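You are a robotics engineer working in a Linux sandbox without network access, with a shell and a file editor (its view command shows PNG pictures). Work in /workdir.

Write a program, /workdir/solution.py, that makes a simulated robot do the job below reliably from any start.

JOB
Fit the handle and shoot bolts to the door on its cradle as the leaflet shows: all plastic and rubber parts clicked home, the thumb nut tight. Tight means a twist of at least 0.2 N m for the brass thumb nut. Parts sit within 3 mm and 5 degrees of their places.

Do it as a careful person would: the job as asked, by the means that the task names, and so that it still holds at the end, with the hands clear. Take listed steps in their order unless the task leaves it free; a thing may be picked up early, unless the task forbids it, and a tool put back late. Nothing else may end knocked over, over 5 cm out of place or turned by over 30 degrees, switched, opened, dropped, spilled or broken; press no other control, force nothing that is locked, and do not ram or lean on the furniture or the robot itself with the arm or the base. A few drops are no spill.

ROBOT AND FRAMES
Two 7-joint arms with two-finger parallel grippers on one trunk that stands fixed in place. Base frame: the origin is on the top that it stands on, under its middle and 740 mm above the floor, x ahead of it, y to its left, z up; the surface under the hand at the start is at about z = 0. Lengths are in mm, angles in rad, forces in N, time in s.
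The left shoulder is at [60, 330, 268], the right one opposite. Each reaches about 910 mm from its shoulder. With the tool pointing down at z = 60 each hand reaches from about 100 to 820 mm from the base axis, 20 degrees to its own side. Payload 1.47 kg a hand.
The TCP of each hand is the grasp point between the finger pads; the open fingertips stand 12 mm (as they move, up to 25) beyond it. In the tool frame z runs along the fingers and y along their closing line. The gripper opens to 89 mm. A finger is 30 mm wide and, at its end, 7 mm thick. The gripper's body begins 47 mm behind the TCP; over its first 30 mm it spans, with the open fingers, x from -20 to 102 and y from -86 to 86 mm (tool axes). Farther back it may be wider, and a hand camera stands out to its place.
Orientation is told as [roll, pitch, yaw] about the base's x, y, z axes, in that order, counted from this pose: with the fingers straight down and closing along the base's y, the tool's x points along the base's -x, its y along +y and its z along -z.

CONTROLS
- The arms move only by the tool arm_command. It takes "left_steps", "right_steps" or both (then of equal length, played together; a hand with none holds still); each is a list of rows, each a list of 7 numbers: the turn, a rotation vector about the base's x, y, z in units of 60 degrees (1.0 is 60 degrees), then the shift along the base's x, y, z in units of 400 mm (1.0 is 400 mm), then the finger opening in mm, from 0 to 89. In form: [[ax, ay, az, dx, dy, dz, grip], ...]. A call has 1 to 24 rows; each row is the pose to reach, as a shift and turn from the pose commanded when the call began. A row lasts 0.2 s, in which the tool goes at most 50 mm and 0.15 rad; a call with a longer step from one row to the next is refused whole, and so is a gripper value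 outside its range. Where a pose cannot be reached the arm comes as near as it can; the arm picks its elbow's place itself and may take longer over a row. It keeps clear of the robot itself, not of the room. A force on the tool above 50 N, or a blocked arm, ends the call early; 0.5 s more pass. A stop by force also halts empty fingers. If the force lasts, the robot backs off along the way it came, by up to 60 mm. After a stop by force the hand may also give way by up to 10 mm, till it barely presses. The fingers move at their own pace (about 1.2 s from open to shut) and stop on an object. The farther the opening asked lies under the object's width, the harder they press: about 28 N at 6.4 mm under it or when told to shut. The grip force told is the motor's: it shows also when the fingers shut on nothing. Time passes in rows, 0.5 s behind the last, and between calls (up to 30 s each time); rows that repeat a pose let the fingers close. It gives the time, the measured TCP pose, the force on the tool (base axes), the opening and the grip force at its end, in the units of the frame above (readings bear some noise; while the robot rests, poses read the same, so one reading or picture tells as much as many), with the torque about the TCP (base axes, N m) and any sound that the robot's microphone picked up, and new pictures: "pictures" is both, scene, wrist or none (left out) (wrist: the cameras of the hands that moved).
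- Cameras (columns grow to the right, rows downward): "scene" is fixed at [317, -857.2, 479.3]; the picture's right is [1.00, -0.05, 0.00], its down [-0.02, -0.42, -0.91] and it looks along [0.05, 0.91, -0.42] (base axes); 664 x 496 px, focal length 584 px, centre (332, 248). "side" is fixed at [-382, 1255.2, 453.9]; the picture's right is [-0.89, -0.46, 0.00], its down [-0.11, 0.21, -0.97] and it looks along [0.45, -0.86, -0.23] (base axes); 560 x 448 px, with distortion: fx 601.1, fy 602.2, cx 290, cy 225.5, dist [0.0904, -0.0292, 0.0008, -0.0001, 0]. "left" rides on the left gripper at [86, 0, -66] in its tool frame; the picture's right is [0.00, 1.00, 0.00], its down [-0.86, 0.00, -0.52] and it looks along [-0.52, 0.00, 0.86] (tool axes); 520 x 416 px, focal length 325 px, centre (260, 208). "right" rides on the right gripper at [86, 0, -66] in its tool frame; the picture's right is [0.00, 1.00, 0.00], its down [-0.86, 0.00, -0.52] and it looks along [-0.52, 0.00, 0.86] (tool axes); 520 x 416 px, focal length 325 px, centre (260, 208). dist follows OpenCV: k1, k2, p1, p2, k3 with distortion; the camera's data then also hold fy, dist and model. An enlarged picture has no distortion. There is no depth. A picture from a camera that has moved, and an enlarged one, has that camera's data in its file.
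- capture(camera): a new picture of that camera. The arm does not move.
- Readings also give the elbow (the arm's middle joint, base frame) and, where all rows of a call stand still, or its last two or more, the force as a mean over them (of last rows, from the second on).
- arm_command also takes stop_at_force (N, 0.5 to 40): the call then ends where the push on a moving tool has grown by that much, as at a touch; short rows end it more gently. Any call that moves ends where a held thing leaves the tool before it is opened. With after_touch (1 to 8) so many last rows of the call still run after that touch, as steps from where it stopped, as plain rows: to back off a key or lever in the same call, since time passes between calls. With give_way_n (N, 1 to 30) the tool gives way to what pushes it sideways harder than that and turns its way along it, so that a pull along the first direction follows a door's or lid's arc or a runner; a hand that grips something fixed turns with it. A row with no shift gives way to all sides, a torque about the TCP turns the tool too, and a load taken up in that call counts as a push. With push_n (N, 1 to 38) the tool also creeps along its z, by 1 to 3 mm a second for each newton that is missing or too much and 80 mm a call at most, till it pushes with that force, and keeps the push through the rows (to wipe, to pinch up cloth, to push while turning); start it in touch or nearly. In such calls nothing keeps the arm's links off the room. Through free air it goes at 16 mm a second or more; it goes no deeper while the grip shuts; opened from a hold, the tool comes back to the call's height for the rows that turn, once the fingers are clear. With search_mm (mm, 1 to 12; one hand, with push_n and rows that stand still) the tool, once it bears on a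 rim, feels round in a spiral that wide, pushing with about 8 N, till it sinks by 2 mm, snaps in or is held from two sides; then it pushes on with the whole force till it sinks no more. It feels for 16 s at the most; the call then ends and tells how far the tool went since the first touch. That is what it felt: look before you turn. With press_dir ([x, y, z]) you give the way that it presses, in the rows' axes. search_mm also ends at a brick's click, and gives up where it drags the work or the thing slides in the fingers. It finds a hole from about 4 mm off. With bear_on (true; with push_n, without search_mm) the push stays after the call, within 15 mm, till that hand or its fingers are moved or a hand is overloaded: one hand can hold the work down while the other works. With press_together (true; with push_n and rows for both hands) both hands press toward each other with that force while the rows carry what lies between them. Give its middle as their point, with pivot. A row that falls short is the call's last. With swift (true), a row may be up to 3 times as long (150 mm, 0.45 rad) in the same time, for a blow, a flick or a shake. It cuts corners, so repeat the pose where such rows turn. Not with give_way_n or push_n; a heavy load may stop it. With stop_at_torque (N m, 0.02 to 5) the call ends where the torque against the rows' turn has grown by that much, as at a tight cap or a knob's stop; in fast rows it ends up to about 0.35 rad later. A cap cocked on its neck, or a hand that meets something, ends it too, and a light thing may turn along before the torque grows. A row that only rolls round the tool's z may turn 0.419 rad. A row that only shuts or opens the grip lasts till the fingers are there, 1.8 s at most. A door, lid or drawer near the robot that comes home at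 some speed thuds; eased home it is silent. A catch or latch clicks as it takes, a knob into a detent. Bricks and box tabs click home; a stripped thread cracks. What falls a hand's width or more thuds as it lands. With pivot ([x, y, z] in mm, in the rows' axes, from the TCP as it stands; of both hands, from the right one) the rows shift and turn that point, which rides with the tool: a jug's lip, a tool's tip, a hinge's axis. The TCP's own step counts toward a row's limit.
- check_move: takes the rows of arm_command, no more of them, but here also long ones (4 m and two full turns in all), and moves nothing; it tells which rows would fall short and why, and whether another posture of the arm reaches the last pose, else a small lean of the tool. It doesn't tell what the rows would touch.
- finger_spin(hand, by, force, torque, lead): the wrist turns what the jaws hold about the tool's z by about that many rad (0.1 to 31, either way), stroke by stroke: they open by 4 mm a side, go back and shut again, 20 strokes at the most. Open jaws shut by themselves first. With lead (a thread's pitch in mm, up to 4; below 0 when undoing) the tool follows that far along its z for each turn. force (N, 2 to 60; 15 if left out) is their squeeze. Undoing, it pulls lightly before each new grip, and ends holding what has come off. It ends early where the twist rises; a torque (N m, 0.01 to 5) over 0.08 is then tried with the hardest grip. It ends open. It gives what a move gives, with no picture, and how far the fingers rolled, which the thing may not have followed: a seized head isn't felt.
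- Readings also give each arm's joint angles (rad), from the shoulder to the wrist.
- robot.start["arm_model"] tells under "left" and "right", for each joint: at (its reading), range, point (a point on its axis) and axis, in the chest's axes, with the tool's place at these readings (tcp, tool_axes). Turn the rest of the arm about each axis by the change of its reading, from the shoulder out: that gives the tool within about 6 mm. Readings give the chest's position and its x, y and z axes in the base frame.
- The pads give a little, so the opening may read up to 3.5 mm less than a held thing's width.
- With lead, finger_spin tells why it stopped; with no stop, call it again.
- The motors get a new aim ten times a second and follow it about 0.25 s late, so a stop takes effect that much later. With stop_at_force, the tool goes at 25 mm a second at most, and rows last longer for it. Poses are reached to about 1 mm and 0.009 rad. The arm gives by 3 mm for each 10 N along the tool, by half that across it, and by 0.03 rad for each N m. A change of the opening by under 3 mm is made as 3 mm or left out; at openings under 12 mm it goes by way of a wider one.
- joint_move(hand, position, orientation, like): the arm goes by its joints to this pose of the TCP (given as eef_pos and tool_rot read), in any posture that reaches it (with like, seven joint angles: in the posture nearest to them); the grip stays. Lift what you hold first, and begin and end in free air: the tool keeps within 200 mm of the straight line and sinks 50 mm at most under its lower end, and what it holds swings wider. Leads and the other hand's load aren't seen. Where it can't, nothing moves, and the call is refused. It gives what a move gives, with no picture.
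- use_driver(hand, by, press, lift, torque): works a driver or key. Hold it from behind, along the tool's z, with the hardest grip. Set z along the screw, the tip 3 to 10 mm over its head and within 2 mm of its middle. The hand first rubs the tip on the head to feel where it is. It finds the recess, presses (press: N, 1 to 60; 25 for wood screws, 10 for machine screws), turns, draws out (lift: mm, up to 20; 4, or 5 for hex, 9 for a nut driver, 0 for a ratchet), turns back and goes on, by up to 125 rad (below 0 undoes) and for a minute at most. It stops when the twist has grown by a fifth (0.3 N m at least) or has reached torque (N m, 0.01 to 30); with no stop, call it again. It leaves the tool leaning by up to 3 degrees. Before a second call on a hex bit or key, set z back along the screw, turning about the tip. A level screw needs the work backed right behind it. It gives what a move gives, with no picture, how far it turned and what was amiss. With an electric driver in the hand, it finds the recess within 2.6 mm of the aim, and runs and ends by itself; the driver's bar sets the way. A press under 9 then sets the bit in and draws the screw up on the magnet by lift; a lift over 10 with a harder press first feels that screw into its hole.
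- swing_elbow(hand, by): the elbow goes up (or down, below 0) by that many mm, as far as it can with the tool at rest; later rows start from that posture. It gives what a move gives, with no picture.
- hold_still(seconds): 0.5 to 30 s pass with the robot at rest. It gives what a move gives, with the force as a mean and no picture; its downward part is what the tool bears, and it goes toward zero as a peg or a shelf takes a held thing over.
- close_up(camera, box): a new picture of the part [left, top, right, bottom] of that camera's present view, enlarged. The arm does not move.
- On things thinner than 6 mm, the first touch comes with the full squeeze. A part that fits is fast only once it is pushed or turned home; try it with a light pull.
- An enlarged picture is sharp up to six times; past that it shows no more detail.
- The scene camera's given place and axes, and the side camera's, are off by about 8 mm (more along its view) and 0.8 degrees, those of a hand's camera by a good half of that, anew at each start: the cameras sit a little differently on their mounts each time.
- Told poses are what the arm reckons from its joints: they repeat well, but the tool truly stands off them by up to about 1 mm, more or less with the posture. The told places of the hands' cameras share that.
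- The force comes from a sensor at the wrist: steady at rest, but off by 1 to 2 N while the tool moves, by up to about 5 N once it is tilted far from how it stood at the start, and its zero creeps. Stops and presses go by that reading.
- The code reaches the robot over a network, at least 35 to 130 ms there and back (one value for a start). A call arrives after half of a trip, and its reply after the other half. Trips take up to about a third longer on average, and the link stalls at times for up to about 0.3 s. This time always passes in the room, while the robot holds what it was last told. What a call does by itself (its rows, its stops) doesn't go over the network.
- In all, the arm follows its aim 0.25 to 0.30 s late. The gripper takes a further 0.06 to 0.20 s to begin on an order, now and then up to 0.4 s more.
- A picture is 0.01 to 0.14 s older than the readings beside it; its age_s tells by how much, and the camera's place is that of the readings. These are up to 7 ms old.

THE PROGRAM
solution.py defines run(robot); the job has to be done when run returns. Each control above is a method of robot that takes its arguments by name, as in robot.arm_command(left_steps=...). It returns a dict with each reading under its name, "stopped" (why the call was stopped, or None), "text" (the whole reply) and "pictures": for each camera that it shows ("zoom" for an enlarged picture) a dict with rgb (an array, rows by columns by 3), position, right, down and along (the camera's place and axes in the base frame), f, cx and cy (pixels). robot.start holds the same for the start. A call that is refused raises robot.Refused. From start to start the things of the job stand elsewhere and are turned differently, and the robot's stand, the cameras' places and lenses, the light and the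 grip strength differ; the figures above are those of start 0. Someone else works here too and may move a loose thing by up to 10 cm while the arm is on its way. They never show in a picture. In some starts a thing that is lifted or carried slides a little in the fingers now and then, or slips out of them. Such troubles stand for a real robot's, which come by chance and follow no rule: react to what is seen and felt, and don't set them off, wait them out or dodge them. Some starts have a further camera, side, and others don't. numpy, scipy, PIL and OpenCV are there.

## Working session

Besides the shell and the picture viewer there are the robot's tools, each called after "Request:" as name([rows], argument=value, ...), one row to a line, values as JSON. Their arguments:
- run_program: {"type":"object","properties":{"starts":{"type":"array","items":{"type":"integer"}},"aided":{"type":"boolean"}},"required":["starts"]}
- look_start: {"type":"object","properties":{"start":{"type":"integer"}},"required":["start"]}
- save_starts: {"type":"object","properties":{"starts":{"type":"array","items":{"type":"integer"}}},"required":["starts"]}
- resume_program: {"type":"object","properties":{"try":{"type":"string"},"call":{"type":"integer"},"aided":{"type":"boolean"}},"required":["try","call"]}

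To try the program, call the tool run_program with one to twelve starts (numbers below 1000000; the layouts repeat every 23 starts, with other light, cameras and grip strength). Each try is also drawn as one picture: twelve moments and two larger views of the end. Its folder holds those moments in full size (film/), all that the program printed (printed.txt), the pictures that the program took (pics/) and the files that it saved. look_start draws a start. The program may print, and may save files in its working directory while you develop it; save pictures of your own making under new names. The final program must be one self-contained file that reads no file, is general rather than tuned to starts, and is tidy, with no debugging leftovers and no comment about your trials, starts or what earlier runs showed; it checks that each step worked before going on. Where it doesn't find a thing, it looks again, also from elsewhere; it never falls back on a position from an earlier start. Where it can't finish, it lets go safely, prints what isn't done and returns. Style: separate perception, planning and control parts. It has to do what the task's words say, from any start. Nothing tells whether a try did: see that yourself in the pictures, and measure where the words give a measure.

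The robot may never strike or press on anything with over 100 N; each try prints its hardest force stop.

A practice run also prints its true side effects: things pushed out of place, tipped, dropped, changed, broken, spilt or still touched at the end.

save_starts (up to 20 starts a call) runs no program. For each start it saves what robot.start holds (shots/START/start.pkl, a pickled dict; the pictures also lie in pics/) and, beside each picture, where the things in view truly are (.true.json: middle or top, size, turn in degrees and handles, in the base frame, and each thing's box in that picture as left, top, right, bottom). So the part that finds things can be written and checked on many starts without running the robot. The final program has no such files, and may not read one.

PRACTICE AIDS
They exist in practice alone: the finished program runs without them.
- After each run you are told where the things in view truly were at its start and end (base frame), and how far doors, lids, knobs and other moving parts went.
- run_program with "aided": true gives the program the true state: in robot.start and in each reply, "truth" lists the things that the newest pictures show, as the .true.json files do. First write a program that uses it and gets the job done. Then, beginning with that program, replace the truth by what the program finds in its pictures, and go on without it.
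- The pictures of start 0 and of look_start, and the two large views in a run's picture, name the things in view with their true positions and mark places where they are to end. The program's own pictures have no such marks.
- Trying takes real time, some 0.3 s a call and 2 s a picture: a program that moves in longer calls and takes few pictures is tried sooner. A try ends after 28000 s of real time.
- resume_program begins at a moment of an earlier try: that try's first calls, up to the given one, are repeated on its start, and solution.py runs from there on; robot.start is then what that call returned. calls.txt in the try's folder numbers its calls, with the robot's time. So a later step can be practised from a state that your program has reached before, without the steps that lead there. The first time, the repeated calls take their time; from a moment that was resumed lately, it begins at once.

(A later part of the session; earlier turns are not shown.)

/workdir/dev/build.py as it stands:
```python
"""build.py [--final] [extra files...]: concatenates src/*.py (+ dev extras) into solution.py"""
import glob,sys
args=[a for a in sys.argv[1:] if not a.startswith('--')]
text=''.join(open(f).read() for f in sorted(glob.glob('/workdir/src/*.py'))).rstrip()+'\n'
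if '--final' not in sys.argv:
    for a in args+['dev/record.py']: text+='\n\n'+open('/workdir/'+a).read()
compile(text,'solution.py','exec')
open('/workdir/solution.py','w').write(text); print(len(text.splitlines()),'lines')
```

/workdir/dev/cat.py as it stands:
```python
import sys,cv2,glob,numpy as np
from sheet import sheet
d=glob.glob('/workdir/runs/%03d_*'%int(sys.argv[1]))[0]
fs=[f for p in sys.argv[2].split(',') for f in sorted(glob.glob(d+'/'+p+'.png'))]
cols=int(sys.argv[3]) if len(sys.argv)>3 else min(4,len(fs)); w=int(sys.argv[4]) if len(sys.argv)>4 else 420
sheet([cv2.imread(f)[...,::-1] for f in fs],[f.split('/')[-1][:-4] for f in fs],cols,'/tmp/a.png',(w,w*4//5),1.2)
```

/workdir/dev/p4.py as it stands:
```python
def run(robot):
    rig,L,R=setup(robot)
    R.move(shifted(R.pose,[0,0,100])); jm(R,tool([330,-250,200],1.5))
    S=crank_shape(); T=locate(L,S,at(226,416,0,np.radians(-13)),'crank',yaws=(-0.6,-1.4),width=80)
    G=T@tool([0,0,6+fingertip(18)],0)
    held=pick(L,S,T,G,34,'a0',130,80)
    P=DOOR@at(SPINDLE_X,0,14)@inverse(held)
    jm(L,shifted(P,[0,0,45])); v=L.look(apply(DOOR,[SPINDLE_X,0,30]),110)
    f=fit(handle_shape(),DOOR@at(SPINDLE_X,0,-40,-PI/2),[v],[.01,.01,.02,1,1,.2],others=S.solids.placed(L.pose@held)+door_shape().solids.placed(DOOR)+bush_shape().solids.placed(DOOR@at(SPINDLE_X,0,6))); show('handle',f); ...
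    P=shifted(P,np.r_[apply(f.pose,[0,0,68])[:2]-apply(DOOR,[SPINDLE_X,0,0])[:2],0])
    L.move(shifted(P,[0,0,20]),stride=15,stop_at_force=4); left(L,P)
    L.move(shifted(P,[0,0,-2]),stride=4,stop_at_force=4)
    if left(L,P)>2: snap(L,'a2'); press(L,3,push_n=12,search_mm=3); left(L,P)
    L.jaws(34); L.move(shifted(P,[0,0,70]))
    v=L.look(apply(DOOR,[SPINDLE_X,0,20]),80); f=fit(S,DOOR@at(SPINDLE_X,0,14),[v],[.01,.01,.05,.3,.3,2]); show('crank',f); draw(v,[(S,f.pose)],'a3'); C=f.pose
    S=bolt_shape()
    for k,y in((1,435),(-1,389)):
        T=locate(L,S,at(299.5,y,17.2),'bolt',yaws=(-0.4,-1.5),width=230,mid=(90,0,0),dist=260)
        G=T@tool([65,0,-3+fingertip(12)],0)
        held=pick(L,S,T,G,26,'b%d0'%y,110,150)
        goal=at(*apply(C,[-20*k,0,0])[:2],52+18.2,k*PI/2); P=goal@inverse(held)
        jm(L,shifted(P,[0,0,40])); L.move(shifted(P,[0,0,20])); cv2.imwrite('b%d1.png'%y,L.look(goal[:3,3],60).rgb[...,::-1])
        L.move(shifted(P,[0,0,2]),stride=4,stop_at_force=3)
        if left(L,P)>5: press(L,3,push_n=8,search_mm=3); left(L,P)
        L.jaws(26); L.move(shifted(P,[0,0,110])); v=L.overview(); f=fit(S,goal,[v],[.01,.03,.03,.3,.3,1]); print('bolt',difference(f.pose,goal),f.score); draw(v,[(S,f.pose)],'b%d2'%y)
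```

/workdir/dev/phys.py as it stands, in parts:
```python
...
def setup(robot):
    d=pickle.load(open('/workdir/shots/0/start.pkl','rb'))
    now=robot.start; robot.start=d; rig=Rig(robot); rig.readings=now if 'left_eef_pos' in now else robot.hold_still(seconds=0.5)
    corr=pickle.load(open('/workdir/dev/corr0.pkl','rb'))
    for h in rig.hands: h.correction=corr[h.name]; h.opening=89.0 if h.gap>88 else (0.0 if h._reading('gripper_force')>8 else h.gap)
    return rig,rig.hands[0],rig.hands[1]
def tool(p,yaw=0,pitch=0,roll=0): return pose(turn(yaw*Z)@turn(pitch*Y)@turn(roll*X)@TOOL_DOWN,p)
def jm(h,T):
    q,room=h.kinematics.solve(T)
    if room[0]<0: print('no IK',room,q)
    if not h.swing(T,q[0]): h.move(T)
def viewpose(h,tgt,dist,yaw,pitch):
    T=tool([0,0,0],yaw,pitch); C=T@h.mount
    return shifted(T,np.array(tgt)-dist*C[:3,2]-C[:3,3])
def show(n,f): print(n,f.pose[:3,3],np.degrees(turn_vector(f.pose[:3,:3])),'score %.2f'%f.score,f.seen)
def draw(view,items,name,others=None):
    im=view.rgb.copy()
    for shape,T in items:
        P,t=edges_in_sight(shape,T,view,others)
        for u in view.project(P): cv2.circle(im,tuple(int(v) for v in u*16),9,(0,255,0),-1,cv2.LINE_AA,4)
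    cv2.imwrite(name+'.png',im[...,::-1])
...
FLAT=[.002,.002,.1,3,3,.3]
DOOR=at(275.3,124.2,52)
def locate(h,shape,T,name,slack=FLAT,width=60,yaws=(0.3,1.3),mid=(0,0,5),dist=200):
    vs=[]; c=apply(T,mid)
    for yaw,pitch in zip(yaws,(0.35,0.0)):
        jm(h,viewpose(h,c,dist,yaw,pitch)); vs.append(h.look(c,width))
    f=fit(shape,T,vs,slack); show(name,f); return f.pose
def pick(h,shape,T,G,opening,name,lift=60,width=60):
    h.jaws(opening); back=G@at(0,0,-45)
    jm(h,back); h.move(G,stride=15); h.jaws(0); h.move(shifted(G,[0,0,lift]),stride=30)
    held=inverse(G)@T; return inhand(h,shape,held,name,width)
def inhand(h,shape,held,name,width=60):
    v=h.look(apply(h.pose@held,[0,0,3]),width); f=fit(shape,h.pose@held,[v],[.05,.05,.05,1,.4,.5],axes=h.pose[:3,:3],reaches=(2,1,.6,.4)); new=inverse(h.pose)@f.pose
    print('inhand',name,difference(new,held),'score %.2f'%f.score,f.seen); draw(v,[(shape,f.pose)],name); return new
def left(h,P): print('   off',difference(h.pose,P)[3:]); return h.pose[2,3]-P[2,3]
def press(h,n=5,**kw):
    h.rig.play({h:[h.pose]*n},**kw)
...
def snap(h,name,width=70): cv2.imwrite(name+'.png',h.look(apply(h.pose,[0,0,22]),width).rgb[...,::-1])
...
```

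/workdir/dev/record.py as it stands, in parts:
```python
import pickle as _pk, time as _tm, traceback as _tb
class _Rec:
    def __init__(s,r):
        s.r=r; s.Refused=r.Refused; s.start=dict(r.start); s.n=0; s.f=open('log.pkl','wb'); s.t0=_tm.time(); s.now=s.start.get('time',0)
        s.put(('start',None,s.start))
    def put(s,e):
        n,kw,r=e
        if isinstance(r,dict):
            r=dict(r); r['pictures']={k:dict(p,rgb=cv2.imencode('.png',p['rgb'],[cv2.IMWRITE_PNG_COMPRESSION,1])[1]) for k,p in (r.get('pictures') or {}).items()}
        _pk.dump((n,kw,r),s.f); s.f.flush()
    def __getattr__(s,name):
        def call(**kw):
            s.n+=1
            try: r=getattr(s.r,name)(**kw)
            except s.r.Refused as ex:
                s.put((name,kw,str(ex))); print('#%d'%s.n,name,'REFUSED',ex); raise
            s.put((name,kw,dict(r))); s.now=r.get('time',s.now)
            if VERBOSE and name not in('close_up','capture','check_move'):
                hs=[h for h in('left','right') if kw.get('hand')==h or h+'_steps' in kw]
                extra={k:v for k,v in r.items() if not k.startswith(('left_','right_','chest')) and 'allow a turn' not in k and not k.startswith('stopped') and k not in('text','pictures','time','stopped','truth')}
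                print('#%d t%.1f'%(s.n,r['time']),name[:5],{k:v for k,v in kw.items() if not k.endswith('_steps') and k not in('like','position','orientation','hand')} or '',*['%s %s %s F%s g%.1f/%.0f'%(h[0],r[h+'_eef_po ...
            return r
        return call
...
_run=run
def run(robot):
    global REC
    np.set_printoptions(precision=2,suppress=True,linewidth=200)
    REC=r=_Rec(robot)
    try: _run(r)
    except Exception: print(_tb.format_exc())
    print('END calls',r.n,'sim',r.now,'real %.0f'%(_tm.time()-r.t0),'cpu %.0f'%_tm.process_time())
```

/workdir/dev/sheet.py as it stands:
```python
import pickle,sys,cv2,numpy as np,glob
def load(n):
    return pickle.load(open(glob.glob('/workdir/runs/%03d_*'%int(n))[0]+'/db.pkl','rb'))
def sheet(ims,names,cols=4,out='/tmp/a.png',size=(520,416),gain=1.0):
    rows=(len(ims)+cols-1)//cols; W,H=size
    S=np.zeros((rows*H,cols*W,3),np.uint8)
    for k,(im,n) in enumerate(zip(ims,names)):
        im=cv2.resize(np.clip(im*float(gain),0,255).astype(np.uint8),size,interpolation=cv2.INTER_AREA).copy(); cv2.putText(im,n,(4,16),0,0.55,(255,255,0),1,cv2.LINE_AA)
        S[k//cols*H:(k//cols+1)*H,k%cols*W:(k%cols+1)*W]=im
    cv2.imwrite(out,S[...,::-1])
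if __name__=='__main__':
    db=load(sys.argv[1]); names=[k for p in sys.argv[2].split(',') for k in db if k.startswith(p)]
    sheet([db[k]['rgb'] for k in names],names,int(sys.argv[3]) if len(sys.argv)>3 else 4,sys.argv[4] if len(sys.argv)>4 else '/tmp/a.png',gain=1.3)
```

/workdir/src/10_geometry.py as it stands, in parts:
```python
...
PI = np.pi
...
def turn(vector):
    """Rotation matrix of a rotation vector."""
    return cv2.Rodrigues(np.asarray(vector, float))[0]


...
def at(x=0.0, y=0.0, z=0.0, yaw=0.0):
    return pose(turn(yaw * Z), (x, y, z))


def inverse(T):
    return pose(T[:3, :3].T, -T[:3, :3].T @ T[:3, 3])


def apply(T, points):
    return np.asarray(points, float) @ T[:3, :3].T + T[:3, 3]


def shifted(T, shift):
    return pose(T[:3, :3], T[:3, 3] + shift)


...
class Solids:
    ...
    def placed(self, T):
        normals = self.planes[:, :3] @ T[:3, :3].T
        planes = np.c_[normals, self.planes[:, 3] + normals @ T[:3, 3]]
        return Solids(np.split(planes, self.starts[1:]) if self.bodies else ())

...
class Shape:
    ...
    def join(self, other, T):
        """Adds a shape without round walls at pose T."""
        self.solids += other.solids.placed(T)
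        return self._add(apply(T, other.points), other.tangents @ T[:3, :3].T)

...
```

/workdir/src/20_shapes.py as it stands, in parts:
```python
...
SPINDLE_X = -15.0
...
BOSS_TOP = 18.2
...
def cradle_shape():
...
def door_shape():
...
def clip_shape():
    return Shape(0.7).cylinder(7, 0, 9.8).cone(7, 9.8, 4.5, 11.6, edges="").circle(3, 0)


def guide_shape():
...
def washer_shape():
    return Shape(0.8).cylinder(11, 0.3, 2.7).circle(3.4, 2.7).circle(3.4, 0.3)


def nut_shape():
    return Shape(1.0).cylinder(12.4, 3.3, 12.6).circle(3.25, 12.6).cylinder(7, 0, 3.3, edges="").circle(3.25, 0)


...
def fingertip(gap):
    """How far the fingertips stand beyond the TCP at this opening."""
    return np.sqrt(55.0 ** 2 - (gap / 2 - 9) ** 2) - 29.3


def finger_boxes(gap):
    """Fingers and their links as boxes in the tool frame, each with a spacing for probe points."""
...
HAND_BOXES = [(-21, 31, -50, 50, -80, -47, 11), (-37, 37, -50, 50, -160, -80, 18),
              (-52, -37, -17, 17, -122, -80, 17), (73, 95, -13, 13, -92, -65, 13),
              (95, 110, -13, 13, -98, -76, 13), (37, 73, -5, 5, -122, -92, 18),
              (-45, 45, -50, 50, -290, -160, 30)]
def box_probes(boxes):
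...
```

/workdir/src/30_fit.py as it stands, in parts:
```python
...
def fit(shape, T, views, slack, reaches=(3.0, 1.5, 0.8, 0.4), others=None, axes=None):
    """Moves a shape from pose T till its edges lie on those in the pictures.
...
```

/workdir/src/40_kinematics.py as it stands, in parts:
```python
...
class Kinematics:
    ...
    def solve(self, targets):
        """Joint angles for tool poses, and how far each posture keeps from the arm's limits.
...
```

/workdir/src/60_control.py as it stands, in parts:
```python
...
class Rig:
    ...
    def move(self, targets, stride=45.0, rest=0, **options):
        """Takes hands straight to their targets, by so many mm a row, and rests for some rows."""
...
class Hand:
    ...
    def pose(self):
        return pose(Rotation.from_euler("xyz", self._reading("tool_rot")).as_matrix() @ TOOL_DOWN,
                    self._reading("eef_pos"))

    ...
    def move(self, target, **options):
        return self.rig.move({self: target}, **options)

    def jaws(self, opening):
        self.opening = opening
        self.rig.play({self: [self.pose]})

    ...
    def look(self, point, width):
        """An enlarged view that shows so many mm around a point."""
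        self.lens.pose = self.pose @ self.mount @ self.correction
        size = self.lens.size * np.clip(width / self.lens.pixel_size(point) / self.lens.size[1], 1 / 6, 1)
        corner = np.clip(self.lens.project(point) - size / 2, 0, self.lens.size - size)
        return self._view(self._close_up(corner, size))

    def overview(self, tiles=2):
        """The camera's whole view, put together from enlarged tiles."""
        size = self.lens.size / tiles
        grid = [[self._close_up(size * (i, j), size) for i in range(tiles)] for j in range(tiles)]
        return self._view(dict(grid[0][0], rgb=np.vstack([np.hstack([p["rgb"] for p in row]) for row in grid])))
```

```bash
cd /workdir && cut -c1-175 runs/014*/printed.txt | grep -v 'joint ' | head -60; python3 dev/cat.py 14 'a*,b*' 5 380
```

```text
#1 t160.4 arm_c  r [260.3, 123.3, 197.4] [-0.008, 0.002, 0.991] F[0.1, 0.2, 0.4] g42.0/0  
crank [225.78 415.6   -0.48] [ -0.04  -0.01 -12.68] score 0.60 726
#7 t171.5 arm_c  l [223.9, 433.1, 110.4] [0.0, 0.002, -1.4] F[0.4, -0.1, -0.4] g34.0/0  
no IK [-0.04] [[-0.48 -0.91  0.    3.2   0.    0.85  2.44]]
#8 joint_move REFUSED it found no way there; nothing moved
#9 t174.4 arm_c  l [226.1, 414.9, 75.8] [-0.004, -0.005, -0.218] F[0.2, 0.3, 0.0] g34.0/0  
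#10 t175.4 arm_c  l [225.9, 415.6, 50.4] [0.0, -0.001, -0.22] F[0.2, 0.0, 0.1] g34.0/0  {'left hand out of reach, approached as far as the arm can': "row 2 (row 2: the arm wou
#11 t176.8 arm_c  l [225.9, 415.6, 50.5] [0.0, -0.001, -0.22] F[0.2, -0.1, 0.0] g0.0/22  
#12 t178.2 arm_c  l [225.7, 415.9, 160.9] [0.0, 0.002, -0.227] F[0.1, 0.0, -0.4] g0.0/23  
inhand a0 [ 0.03  0.02  0.04 -0.16  0.12 -0.04] score 0.08 185
handle [260.24 124.43  12.  ] [ -0.05  -0.09 -90.01] score 0.49 16
#16 t186.8 arm_c {'stop_at_force': 4} l [259.4, 123.4, 122.3] [0.024, -0.022, 0.033] F[-0.2, 0.1, 0.0] g0.0/22 stopped in row 2 (left hand): the force on the tool changed by a
   off [-0.01 -0.08 24.67]
#17 t187.8 arm_c {'stop_at_force': 4} l [259.5, 123.5, 122.3] [0.024, -0.022, 0.031] F[0.0, 0.4, 0.1] g0.0/23 stopped in row 2 (left hand): the force on the tool changed by as
   off [ 0.09  0.02 24.67]
#19 t205.1 arm_c {'push_n': 12, 'search_mm': 3} l [263.0, 120.5, 122.4] [0.03, -0.019, 0.04] F[0.0, 4.2, 9.6] g0.0/23  {'the left tool went since the first touch': [2.8, -2.6,
   off [ 3.59 -2.98 24.77]
#20 t206.9 arm_c  l [262.8, 120.7, 122.4] [0.03, -0.018, 0.04] F[0.1, 0.2, -0.4] g34.0/0  
#21 t207.9 arm_c  l [258.3, 122.8, 164.1] [0.026, -0.021, 0.032] F[0.3, -0.1, -0.6] g34.0/0  
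crank [260.37 124.27  66.85] [-0.03  0.11  0.14] score 0.07 403
bolt [299.68 435.14  17.18] [-0.01  0.03 -0.06] score 0.73 470
#27 t218.1 arm_c  l [387.3, 482.8, 173.8] [0.002, 0.0, -1.498] F[0.3, -0.3, -0.3] g26.0/0  
#29 t221.9 arm_c  l [363.9, 434.7, 40.7] [-0.003, -0.002, -0.004] F[0.2, -0.1, -0.7] g26.0/0  
#30 t223.3 arm_c  l [363.8, 434.6, 40.5] [0.006, -0.004, -0.003] F[0.0, -0.2, -0.5] g12.0/28  
#31 t224.7 arm_c  l [365.0, 434.6, 149.9] [-0.004, 0.002, -0.002] F[0.0, -0.4, -1.1] g12.0/28  
inhand b4350 [-0.02  0.03 -0.    0.25 -0.75  0.31] score 0.70 210
#34 t230.5 arm_c  l [239.1, 189.2, 115.0] [-0.024, -0.031, 1.564] F[0.1, 0.3, -0.7] g12.0/28  
#36 t232.2 arm_c {'stop_at_force': 3} l [239.6, 188.5, 97.0] [-0.024, -0.031, 1.573] F[0.7, 0.1, -0.9] g12.0/28  
   off [ 0.36 -0.32  2.09]
#37 t233.4 arm_c  l [239.6, 188.5, 97.1] [-0.024, -0.031, 1.573] F[0.4, 0.1, -0.1] g26.4/0  
#38 t234.6 arm_c  l [238.9, 188.9, 204.9] [-0.021, -0.026, 1.564] F[0.0, 0.0, -0.6] g26.4/0  
bolt [-0.   -0.   -0.   -0.3   0.16  0.36] 0.7721660058761445
bolt [299.95 389.    17.18] [-0.01  0.02 -0.05] score 0.72 448
#47 t243.2 arm_c  l [386.9, 437.0, 173.7] [0.002, 0.002, -1.497] F[0.2, 0.0, -0.2] g26.4/0  
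#49 t247.2 arm_c  l [365.4, 389.2, 39.9] [0.002, 0.002, -0.004] F[0.8, 0.1, 0.5] g26.4/0  
#50 t248.6 arm_c  l [365.3, 389.0, 39.5] [0.002, 0.002, -0.004] F[0.6, -0.1, 0.2] g12.0/28  
#51 t250.1 arm_c  l [365.0, 388.2, 150.0] [0.0, -0.002, 0.005] F[0.5, -0.1, -1.1] g12.0/28  
inhand b3890 [-0.02  0.01 -0.    0.63 -0.76  0.33] score 0.73 205
#54 t253.1 arm_c  l [282.2, 60.3, 114.3] [-0.016, -0.019, -1.567] F[0.3, 0.2, -0.7] g12.0/28  
#56 t255.2 arm_c {'stop_at_force': 3} l [281.2, 59.2, 95.8] [-0.026, -0.016, -1.576] F[0.3, 0.0, -0.7] g12.0/28 stopped in row 5 (left hand): the force on the tool changed by 
   off [-0.24  0.19  1.78]
#57 t256.4 arm_c  l [281.3, 59.0, 95.9] [-0.026, -0.016, -1.576] F[0.2, -0.3, 0.1] g26.0/0  
#58 t257.6 arm_c  l [281.2, 58.8, 204.3] [-0.019, -0.01, -1.574] F[0.4, -0.1, -0.2] g26.0/0  
bolt [-0.    0.01 -0.    0.49 -0.02 -0.21] 0.7158131238599338
END calls 62 sim 257.6 real 80 cpu 2
```

View /tmp/a.png

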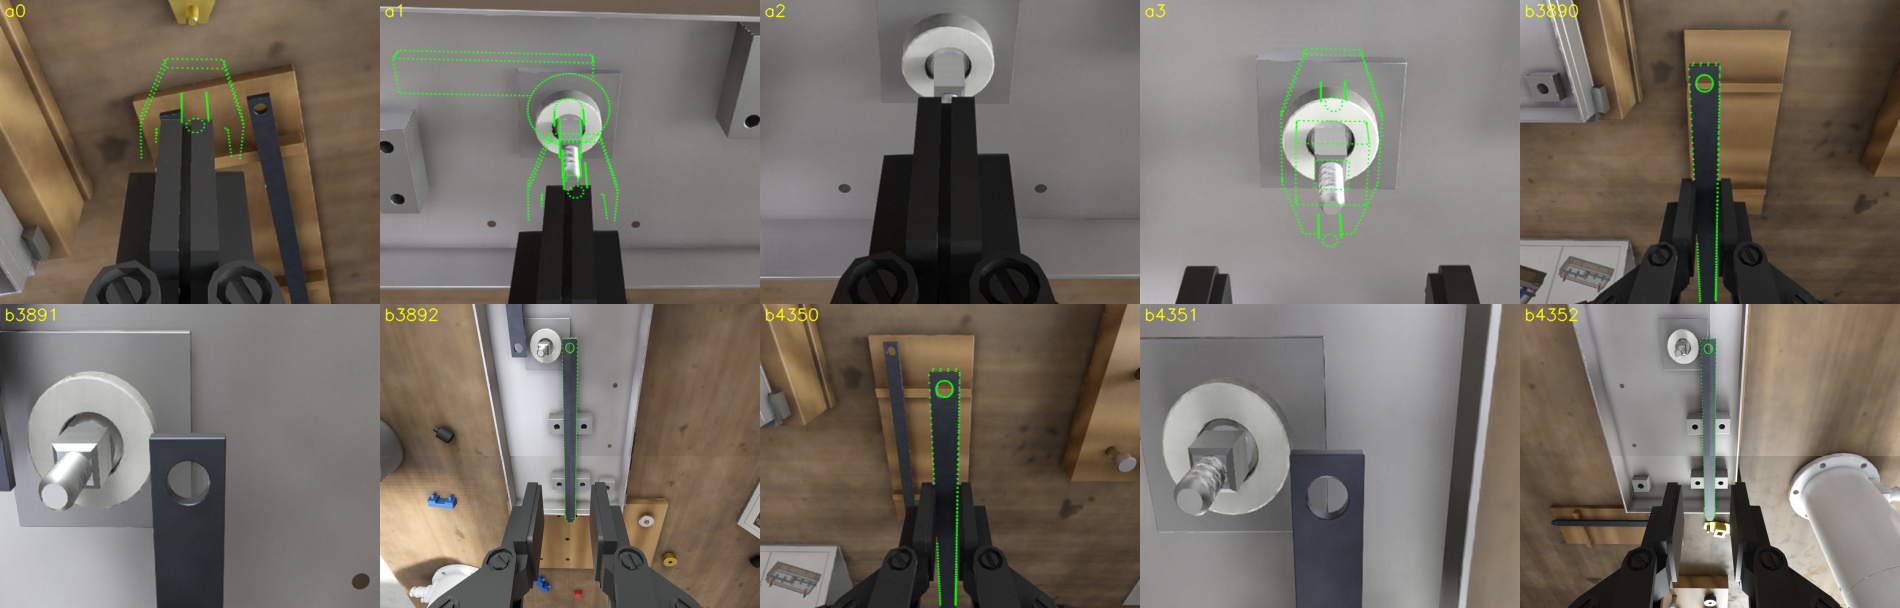

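```bash
cd /workdir && grep -o "left hand out of reach.*" runs/014*/printed.txt | cut -c1-400
python3 - <<'E'
s=open('dev/record.py').read()
s=s.replace("    REC=r=_Rec(robot)\n    try: _run(r)\n    except Exception: print(_tb.format_exc())\n","    REC=r=_Rec(robot)\n    import contextlib\n    with open('out.txt','w',buffering=1) as f, contextlib.redirect_stdout(f):\n        try: _run(r); err=''\n        except Exception: err=_tb.format_exc(); print(err)\n    print(err[-900:])\n")
s=s.replace("r[h+'_eef_pos'],r[h+'_tool_rot'],r[h+'_force']","_j(r[h+'_eef_pos']),_j(r[h+'_tool_rot']),_j(r[h+'_force'])").replace("class _Rec","def _j(v): return ','.join(map(str,v))\nclass _Rec").replace("(r['stopped'] or '')[:100]","(r['stopped'] or '').replace('stopped in row','STOP').replace('the force on the tool changed by as much as was asked','F').split('; the commanded')[0][:150]")
open('dev/record.py','w').write(s)
s=open('dev/p4.py').read()
s=s.replace("G=T@tool([0,0,6+fingertip(18)],0)","G=T@tool([0,0,9],0,0.3)@at(0,0,-fingertip(18)); print(L.kinematics.solve(G))")
s=s.replace("press(L,3,push_n=12,search_mm=3)","press(L,3,push_n=12,search_mm=3,press_dir=[0,0,-1])")
s+='''
    jm(L,tool([330,400,220],-0.5))
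    S=clip_shape()
    for k,p in((1,[297,-106,14]),(-1,[294,-357,0])):
        T=locate(R,S,at(*p),'clip',[.002,.002,.001,3,3,.2],yaws=(0.6,1.4),width=50)
        G=tool(T[:3,3]+[0,0,5+fingertip(14)],1.0)@at(7*k,0,0)
        held=pick(R,S,T,G,28,'c%d0'%k,130,50)
        goal=at(*apply(C,[20*k,0,0])[:2],52+22)
        P=tool([0,0,0],0); P=shifted(P,goal[:3,3]-apply(P,held[:3,3]))
        jm(R,shifted(P,[0,0,35])); R.move(shifted(P,[0,0,16])); snap(R,'c%d1'%k)
        R.move(shifted(P,[0,0,-2]),stride=4,stop_at_force=3)
        if left(R,P)>5: press(R,3,push_n=8,search_mm=3); left(R,P)
        press(R,8,push_n=35); left(R,P); snap(R,'c%d2'%k)
        R.jaws(28); R.move(shifted(P,[0,0,50]))
'''
open('dev/p4.py','w').write(s)
s=open('dev/phys.py').read()
s=s.replace("[.05,.05,.05,1,.4,.5]","[.002,.05,.002,1,.2,.5]")
open('dev/phys.py','w').write(s)
E
python3 dev/build.py dev/phys.py dev/p4.py
```

```text
left hand out of reach, approached as far as the arm can': "row 2 (row 2: the arm would meet the robot's body; short by 4.0 mm and 0.0 rad)"}
828 lines
```

Request:
resume_program(try="013_start0", call=95)

```text
start 0: the program ran to its end; ended at 320 s after 98 calls; force stops 0; side effects: none; picture: runs/015_start0/film.png
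truly, at the start (base frame, mm): door handle middle [325.0, 511.0, 43.0], turned 21.0 degrees; loft door panel middle [448.0, 110.0, 13.0], turned -90.0 degrees; bolt crank middle [226.0, 416.0, 8.0], turned -103.0 degrees; shoot bolt middle [394.0, 435.0, 19.0], turned 0.0 degrees; shoot bolt middle [394.0, 389.0, 19.0], turned 0.0 degrees; spindle washer middle [394.0, -122.0, 23.0], turned -90.0 degrees; spindle bush middle [458.0, -162.0, 7.0], turned 166.0 degrees; push-on clip middle [297.0, -106.0, 20.0], turned 164.0 degrees; door buffer middle [116.0, 16.0, 8.0], turned 140.0 degrees; push-on clip middle [294.0, -357.0, 6.0], turned -27.0 degrees; door buffer middle [616.0, -235.0, 8.0], turned 57.0 degrees; bolt guide middle [224.0, -319.0, 7.0], turned -156.0 degrees; bolt guide middle [81.0, -98.0, 7.0], turned -98.0 degrees; bolt guide middle [424.0, -320.0, 7.0], turned -133.0 degrees; bolt guide middle [382.0, -269.0, 7.0], turned -118.0 degrees; brass thumb nut middle [457.0, -234.0, 7.0], turned 94.0 degrees
truly, at the end (base frame, mm): door handle middle [260.0, 94.0, 55.0], turned -90.0 degrees; loft door panel middle [278.0, 126.0, 65.0], turned -90.0 degrees; bolt crank middle [260.0, 126.0, 74.0], turned -90.0 degrees; shoot bolt middle [239.0, 220.0, 72.0], turned 90.0 degrees; shoot bolt middle [280.0, 32.0, 72.0], turned -90.0 degrees; spindle washer middle [394.0, -122.0, 23.0], turned -90.0 degrees; spindle bush middle [260.0, 126.0, 60.0], turned -167.0 degrees; push-on clip middle [280.0, 126.0, 82.0], turned 109.0 degrees; door buffer middle [116.0, 16.0, 8.0], turned 140.0 degrees; push-on clip middle [240.0, 126.0, 82.0], turned -83.0 degrees; door buffer middle [616.0, -235.0, 8.0], turned 57.0 degrees; bolt guide middle [224.0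, -319.0, 7.0], turned -156.0 degrees; bolt guide middle [81.0, -98.0, 7.0], turned -98.0 degrees; bolt guide middle [424.0, -320.0, 7.0], turned -133.0 degrees; bolt guide middle [382.0, -269.0, 7.0], turned -118.0 degrees; brass thumb nut middle [457.0, -234.0, 7.0], turned 94.0 degrees

END calls 98 sim 319.6 real 155 cpu 2
```

```bash
cd /workdir && cut -c1-175 runs/015*/out.txt | grep -E -B1 'STOP|off|heard|push_n|inhand|^[a-z]' | grep -v '^--' | grep -v 'joint '| head -70; python3 dev/cat.py 15 'a*,b*1,c*' 6 320
```

```text
crank [225.76 415.72  -0.3 ] [ -0.04  -0.03 -12.46] score 0.74 724
#11 t178.7 arm_c  l 233.1,414.5,163.5 -0.002,0.3,-0.218 F0.2,0.1,-0.9 g18.0/28  
inhand a0 [-0.   -0.01  0.    0.28 -0.46 -0.6 ] score 0.68 274
handle [260.3 124.2  12. ] [  0.   0. -90.] score 0.00 0
#15 t187.2 arm_c {'stop_at_force': 4} l 268.0,124.0,118.6 0.0,0.307,0.002 F-0.4,-0.2,-0.8 g18.0/28  
   off [-0.3  -0.69 19.78]
#16 t189.2 arm_c {'stop_at_force': 4} l 268.8,124.9,98.9 0.0,0.316,-0.007 F0.2,0.0,0.3 g18.0/28 STOP 6 (left hand): F 
   off [0.5  0.21 0.08]
#18 t191.4 arm_c  l 267.9,124.7,168.9 -0.003,0.304,0.003 F-0.1,0.2,0.1 g34.0/0  
crank [260.06 123.98  66.75] [-0.26  0.11 -0.45] score 0.76 332
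bolt [299.8  435.07  17.22] [-0.01  0.   -0.02] score 0.74 470
#28 t208.6 arm_c  l 364.4,435.2,149.7 0.005,-0.002,0.0 F-0.2,0.0,-0.9 g12.0/28  
inhand b4350 [-0.   -0.03  0.    0.73 -0.08 -0.01] score 0.29 124
#31 t214.5 arm_c  l 239.2,190.6,110.0 0.0,0.03,1.572 F-0.2,0.3,-0.8 g12.0/28  
#33 t216.4 arm_c {'stop_at_force': 3} l 241.2,190.0,96.0 -0.002,0.031,1.573 F-0.1,0.5,-0.6 g12.0/28 STOP 5 (left hand): F 
   off [ 1.26 -0.57  5.34]
#34 t226.2 arm_c {'push_n': 8, 'search_mm': 3} l 238.9,194.7,95.8 -0.014,0.033,1.573 F0.8,-1.3,-0.1 g12.0/27 STOP 3 (left hand): it sank and bears again, or is held from two s
   off [-1.04  4.13  5.14]
#36 t228.6 arm_c  l 239.3,190.5,200.7 -0.002,0.037,1.574 F0.4,0.2,-0.6 g26.4/0  
bolt [ 0.    0.01  0.01 -0.21  0.06  0.23] 0.6134947357337609
bolt [299.87 388.87  17.11] [-0.01  0.06 -0.07] score 0.72 452
#49 t243.9 arm_c  l 364.0,388.5,150.5 0.0,0.0,0.007 F0.1,0.1,-1.1 g12.0/28  
inhand b3890 [-0.    0.02  0.    0.29 -0.37 -0.04] score 0.67 133
#52 t246.9 arm_c  l 281.0,59.2,114.2 -0.003,-0.019,-1.569 F0.1,0.4,-1.0 g12.0/28  
#54 t249.0 arm_c {'stop_at_force': 3} l 280.5,58.8,95.4 -0.003,-0.021,-1.569 F0.4,0.2,-0.3 g12.0/28 STOP 5 (left hand): F 
   off [ 0.05 -0.14  1.47]
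#56 t251.4 arm_c  l 280.4,59.1,203.9 0.002,-0.016,-1.569 F0.5,0.1,-0.3 g26.0/0  
bolt [-0.    0.01  0.    0.32 -0.01 -0.56] 0.7237816249493667
clip [ 296.63 -106.26   14.24] [-0.01  0.01 -0.  ] score 0.70 248
#70 t274.0 arm_c  r 292.5,-112.1,174.8 -0.001,0.0,1.002 F0.3,-0.2,0.7 g14.0/28  
inhand c10 [ 0.   -0.01  0.   -0.08  0.23  0.32] score 0.79 89
#73 t281.2 arm_c  r 273.0,123.5,120.8 0.0,0.0,-0.002 F0.5,0.1,0.0 g14.0/28  
#75 t283.0 arm_c {'stop_at_force': 3} r 273.1,124.0,108.0 0.0,0.0,0.005 F0.7,-0.6,1.5 g14.0/28 STOP 5 (right hand): F 
   off [0.12 0.41 3.02]
#76 t285.2 arm_c {'push_n': 35} r 274.4,126.4,107.3 0.007,0.002,0.009 F-5.6,-11.8,34.0 g14.0/27  
   off [1.42 2.81 2.32]
clip [ 294.03 -356.18    0.04] [ 0.01 -0.01  0.  ] score 0.69 248
#88 t303.3 arm_c  r 298.0,-350.2,160.9 -0.002,-0.002,1.002 F0.4,0.0,0.2 g14.0/28  
inhand c-10 [ 0.    0.01 -0.    0.19  0.05  0.24] score 0.86 83
#91 t309.5 arm_c  r 246.6,123.9,120.6 -0.005,0.0,0.0 F0.3,0.0,0.2 g14.0/28  
#93 t310.9 arm_c {'stop_at_force': 3} r 247.3,124.1,113.5 -0.004,0.0,-0.002 F0.2,-0.3,1.5 g14.0/28 STOP 4 (right hand): F 
   off [0.05 0.02 8.59]
#94 t314.4 arm_c {'push_n': 8, 'search_mm': 3} r 248.4,124.5,107.7 0.002,-0.005,-0.002 F0.2,-0.2,1.7 g14.0/27 STOP 3 (right hand): it sank and bears again, or is held from two
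   off [1.15 0.42 2.79]
#95 t316.6 arm_c {'push_n': 35} r 248.5,126.1,107.4 0.003,-0.01,-0.007 F-7.1,-14.1,34.5 g14.0/28  
   off [1.25 2.02 2.49]
```

View /tmp/a.png

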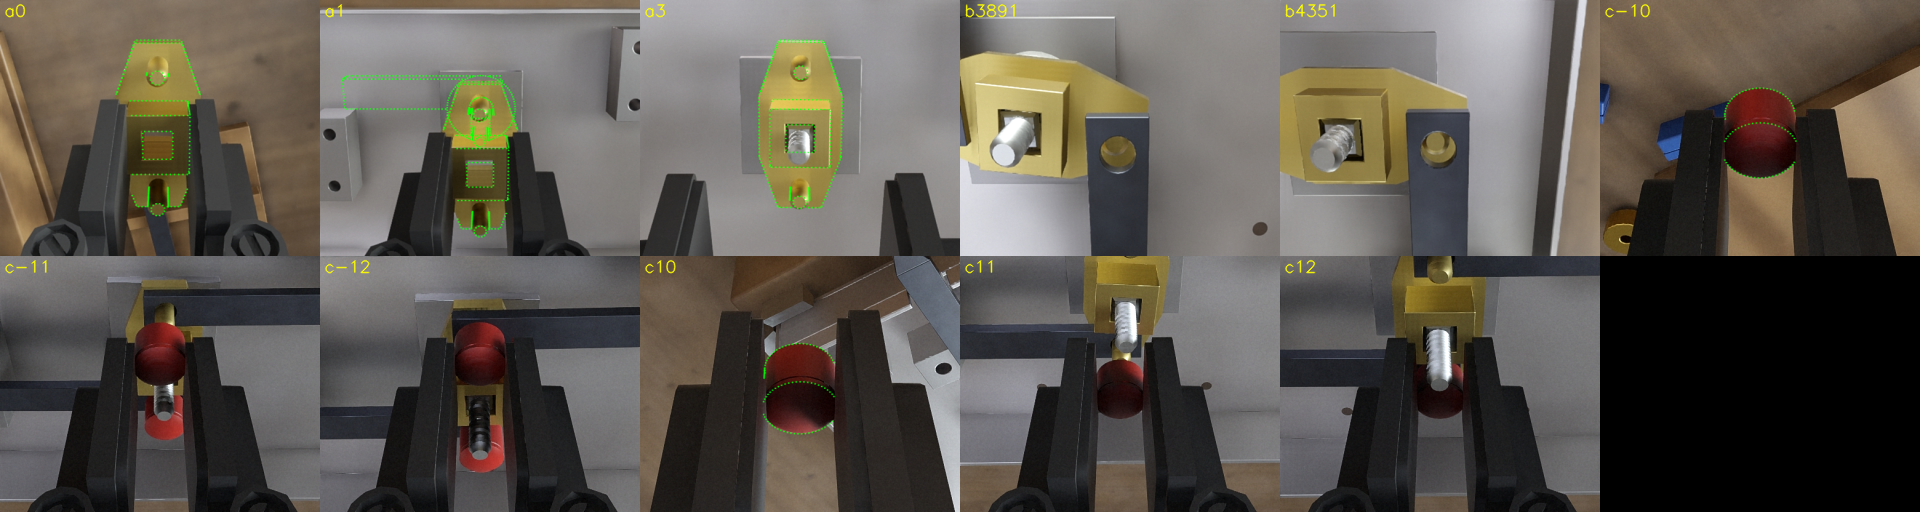

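```bash
cd /workdir && cat > dev/p5.py <<'E'
def lie(x,y,z,yaw): return at(x,y,z,yaw)@pose(turn(PI/2*X))
def presson(h,p,yaw,**kw):
    P=tool(np.array(p)+[0,0,fingertip(0)],yaw); jm(h,shifted(P,[0,0,40])); 
    if h.opening: h.jaws(0)
    h.move(shifted(P,[0,0,6])); press(h,8,push_n=37,**kw); left(h,P); h.move(shifted(P,[0,0,70]))
def run(robot):
    rig,L,R=setup(robot)
    jm(R,viewpose(R,[262,124,60],240,1.0,0.3)); v=R.overview(); f=fit(door_shape(),DOOR,[v],[.002,.002,.02,3,3,.2]); show('door',f); D=f.pose
    f=fit(cradle_shape(),at(275.1,124.1,0),[v],[.002,.002,.02,3,3,.2],others=door_shape().solids.placed(D)); show('cradle',f)
    presson(R,apply(D,[7,0,34]),PI/2)
    presson(R,apply(D,[-37,0,34]),PI/2,give_way_n=2)
    S=guide_shape(); c=np.array([382,-269,7.]); vs=[]
    for yaw,pitch in((1.0,.35),(2.0,0)): jm(R,viewpose(R,c,200,yaw,pitch)); vs.append(R.look(c,70))
    f=max((fit(S,lie(*c,np.radians(-118+a))@at(0,0,-3),vs,FLAT) for a in(-90,90)),key=lambda f:f.score); show('guide',f); T=f.pose
    goal=D@at(5,-70,BOSS_TOP); up=1 if T[2,1]>0 else -1
    cands=[]
    for a in np.radians([35,45,55]):
      for flip in(1,-1):
        z=-(np.cos(a)*up*Y+np.sin(a)*Z); y=flip*X; g=pose(np.c_[np.cross(y,z),y,z],[0,0,7])
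        side=np.sign((T@g)[2,0]); g=g@at(side*7,0,3-fingertip(38))
        for s in(0,PI):
            P=goal@at(yaw=s)@g; r=R.kinematics.solve([T@g,P])[1]
            low=min(apply(T@g,box_probes(finger_boxes(38)+HAND_BOXES))[:,2]); low2=min(apply(P,box_probes(finger_boxes(38)+HAND_BOXES))[:,2])-goal[2,3]
            cands.append((min(r.min(),.3)+min(low,1)+min(low2,1),len(cands),g,s)); print(np.degrees(a),flip,s,r,low,low2)
    _,i,g,s=max(cands); print(i)
    held=pick(R,S,T,T@g,52,'a0',130,70)
    P=goal@at(yaw=s)@inverse(held); jm(R,shifted(P,[0,0,40])); R.move(shifted(P,[0,0,14])); v=R.look(goal[:3,3],80)
    f=fit(door_shape(),D,[v],[.001,.001,.002,1,1,.2],others=S.solids.placed(R.pose@held),reaches=(1.5,.8,.4)); show('door',f); draw(v,[(door_shape(),f.pose),(S,R.pose@held)],'a1')
    R.move(shifted(P,[0,0,-1]),stride=3,stop_at_force=3)
    if left(R,P)>4: press(R,3,push_n=8,search_mm=3,press_dir=[0,0,-1]); left(R,P)
    snap(R,'a2'); R.jaws(44); R.move(shifted(P,[0,0,60])); snap(R,'a3',200)
    presson(R,apply(goal,[0,0,12.8]),0,give_way_n=2)
    S=washer_shape(); T=locate(R,S,at(394,-122,21),'washer',[.002,.002,.001,3,3,.3],yaws=(0.8,1.6),width=50)
    G=tool(T[:3,3]+[0,0,-2+fingertip(22)],1.2); held=pick(R,S,T,G,36,'b0',110,50)
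    goal=D@at(SPINDLE_X,0,30); P=tool([0,0,0],0); P=shifted(P,goal[:3,3]-apply(P,held[:3,3]))
    jm(R,shifted(P,[0,0,35])); R.move(shifted(P,[0,0,22])); snap(R,'b1'); R.move(shifted(P,[0,0,-1]),stride=4,stop_at_force=3)
    if left(R,P)>6: press(R,3,push_n=8,search_mm=3); left(R,P)
    R.jaws(36); R.move(shifted(P,[0,0,60]))
    S=nut_shape(); T=locate(R,S,at(457,-234,0),'nut',[.002,.002,.001,3,3,.3],yaws=(0.8,1.6),width=50)
    G=tool(T[:3,3]+[0,0,4+fingertip(25)],1.2); held=pick(R,S,T,G,40,'c0',130,50)
    goal=D@at(SPINDLE_X,0,33); P=tool([0,0,0],1.5); P=shifted(P,goal[:3,3]-apply(P,held[:3,3]))
    jm(R,shifted(P,[0,0,35])); R.move(shifted(P,[0,0,19])); snap(R,'c1'); R.move(shifted(P,[0,0,-1]),stride=3,stop_at_force=3); left(R,P); snap(R,'c2')
    r=rig.call('finger_spin',hand='right',by=12,force=20,torque=0.3,lead=1); left(R,P); snap(R,'c3')
E
python3 dev/build.py dev/phys.py dev/p5.py; tail -1 runs/015*/calls.txt
```

```text
832 lines
193 319.6 s arm_command
```

Request:
resume_program(try="015_start0", call=193)

```text
start 0: the program ran to its end; ended at 488 s after 72 calls; force stops 0; side effects: none; picture: runs/016_start0/film.png
truly, at the start (base frame, mm): door handle middle [325.0, 511.0, 43.0], turned 21.0 degrees; loft door panel middle [448.0, 110.0, 13.0], turned -90.0 degrees; bolt crank middle [226.0, 416.0, 8.0], turned -103.0 degrees; shoot bolt middle [394.0, 435.0, 19.0], turned 0.0 degrees; shoot bolt middle [394.0, 389.0, 19.0], turned 0.0 degrees; spindle washer middle [394.0, -122.0, 23.0], turned -90.0 degrees; spindle bush middle [458.0, -162.0, 7.0], turned 166.0 degrees; push-on clip middle [297.0, -106.0, 20.0], turned 164.0 degrees; door buffer middle [116.0, 16.0, 8.0], turned 140.0 degrees; push-on clip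 middle [294.0, -357.0, 6.0], turned -27.0 degrees; door buffer middle [616.0, -235.0, 8.0], turned 57.0 degrees; bolt guide middle [224.0, -319.0, 7.0], turned -156.0 degrees; bolt guide middle [81.0, -98.0, 7.0], turned -98.0 degrees; bolt guide middle [424.0, -320.0, 7.0], turned -133.0 degrees; bolt guide middle [382.0, -269.0, 7.0], turned -118.0 degrees; brass thumb nut middle [457.0, -234.0, 7.0], turned 94.0 degrees
truly, at the end (base frame, mm): door handle middle [260.0, 93.0, 55.0], turned -90.0 degrees; loft door panel middle [278.0, 125.0, 65.0], turned -90.0 degrees; bolt crank middle [260.0, 125.0, 74.0], turned -89.0 degrees; shoot bolt middle [239.0, 218.0, 72.0], turned 90.0 degrees; shoot bolt middle [279.0, 30.0, 72.0], turned -90.0 degrees; spindle washer middle [260.0, 125.0, 84.0], turned -161.0 degrees; spindle bush middle [260.0, 125.0, 60.0], turned -166.0 degrees; push-on clip middle [280.0, 125.0, 80.0], turned 107.0 degrees; door buffer middle [116.0, 16.0, 8.0], turned 140.0 degrees; push-on clip middle [240.0, 124.0, 80.0], turned -80.0 degrees; door buffer middle [616.0, -235.0, 8.0], turned 57.0 degrees; bolt guide middle [224.0, -319.0, 7.0], turned -156.0 degrees; bolt guide middle [81.0, -98.0, 7.0], turned -98.0 degrees; bolt guide middle [424.0, -320.0, 7.0], turned -133.0 degrees; bolt guide middle [280.0, 55.0, 73.0], turned 89.0 degrees; brass thumb nut middle [260.0, 125.0, 95.0], turned 145.0 degrees

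END calls 72 sim 488.1 real 165 cpu 2
```

```bash
cd /workdir && cut -c1-260 runs/016*/out.txt | grep -E 'STOP|off|heard|push_n|inhand|finge|^[a-z0-9]' | head -70; python3 dev/cat.py 16 'a*,b*,c*' 5 340
```

```text
door [274.44 126.02  52.39] [0.1  0.06 0.15] score 0.68 548
cradle [275.22 124.36  -0.01] [-0.   -0.01  0.02] score 0.70 95
#9 t333.3 arm_c {'push_n': 37} r 283.9,128.1,109.1 -0.005,0.0,1.569 F-5.6,-15.0,38.8 g0.0/22  {'heard': 'snap'}
   off [ 2.43  2.12 -2.24]
#13 t338.3 arm_c {'push_n': 37, 'give_way_n': 2} r 235.0,127.1,108.7 -0.005,-0.017,1.571 F-2.2,-2.5,34.5 g0.0/22  {'heard': 'snap'}
   off [-2.47  1.24 -2.69]
guide [ 382.53 -266.59    6.99] [ 88.6  -18.65 -18.64] score 0.20 463
35.0 1 0 [0.36 0.57] 0.8442038458750645 -32.51053310008931
35.0 1 3.141592653589793 [0.36 0.47] 0.8442038458750645 -33.02638361048157
35.0 -1 0 [0.36 0.22] 0.8442038458750645 -12.11956677325309
35.0 -1 3.141592653589793 [0.36 0.38] 0.8442038458750645 -12.158331628367797
45.0 1 0 [0.33 0.82] -0.011025476051830907 -9.902763164115328
45.0 1 3.141592653589793 [0.33 0.31] -0.011025476051830907 -9.95256829419322
45.0 -1 0 [0.37 0.21] -0.011025476051830907 -9.902763164115328
45.0 -1 3.141592653589793 [0.37 0.31] -0.011025476051830907 -9.95256829419322
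55.0 1 0 [0.16 1.04] -0.653537968599089 -7.173223835842535
55.0 1 3.141592653589793 [0.16 0.15] -0.653537968599089 -7.232555937208787
55.0 -1 0 [0.41 0.22] -21.311569667778986 -7.173223835842535
55.0 -1 3.141592653589793 [0.41 0.15] -21.311569667778986 -7.232555937208787
8
inhand a0 [-0.    0.01  0.   -0.31 -0.04 -0.01] score 0.15 210
door [273.47 124.32  52.63] [0.07 0.07 0.17] score 0.53 165
#28 t362.5 arm_c {'stop_at_force': 3} r 279.7,74.1,102.4 -0.002,-0.616,-1.567 F0.1,-0.2,0.3 g40.0/28 STOP 3 (right hand): F 
   off [ 0.04 -0.53 11.43]
#29 t369.2 arm_c {'push_n': 8, 'search_mm': 3, 'press_dir': [0, 0, -1]} r 282.4,75.3,94.2 -0.009,-0.621,-1.541 F-0.4,0.5,1.2 g39.2/28 STOP 3 (right hand): it sank and bears again, or is held from two sides {'the right tool went since the first touch': [2.5, 0.
   off [2.74 0.67 3.23]
#37 t378.8 arm_c {'push_n': 37, 'give_way_n': 2} r 280.0,56.0,108.0 0.017,-0.007,-0.002 F-0.9,-2.6,34.4 g0.0/22  {'heard': 'snap'}
   off [ 0.34  0.02 -0.22]
washer [ 393.36 -121.1    21.51] [-0.02 -0.   -0.  ] score 0.67 333
inhand b0 [ 0.    0.   -0.   -0.19  0.05  0.3 ] score 0.83 129
#52 t403.2 arm_c {'stop_at_force': 3} r 259.4,126.2,122.8 -0.001,-0.002,0.0 F0.5,0.2,1.1 g21.6/28 STOP 4 (right hand): F 
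   off [ 0.12  0.32 16.43]
#53 t407.9 arm_c {'push_n': 8, 'search_mm': 3} r 259.7,125.1,106.8 0.005,-0.002,0.002 F0.9,0.2,1.7 g21.6/28 STOP 3 (right hand): it sank and bears again, or is held from two sides {'the right tool went since the first touch': [-0.1, -1.1, -16.1]}
   off [ 0.42 -0.78  0.43]
nut [ 456.69 -233.49    0.03] [0.01 0.01 0.  ] score 0.56 310
inhand c0 [ 0.   -0.01  0.    0.02  0.11 -0.07] score 0.82 119
#69 t430.6 arm_c {'stop_at_force': 3} r 259.1,125.6,127.8 0.003,0.0,1.501 F0.4,0.1,-0.3 g24.8/28 STOP 4 (right hand): F 
   off [-0.48 -0.34 12.87]
#71 t488.1 finge {'by': 12, 'force': 20, 'torque': 0.3, 'lead': 1} r 260.4,124.1,123.2 -0.009,-0.01,2.063 F0.3,0.4,0.5 g37.6/0  {'fingers rolled': 12.008, 'strokes': 5}
   off [ 0.82 -1.84  8.27]
```

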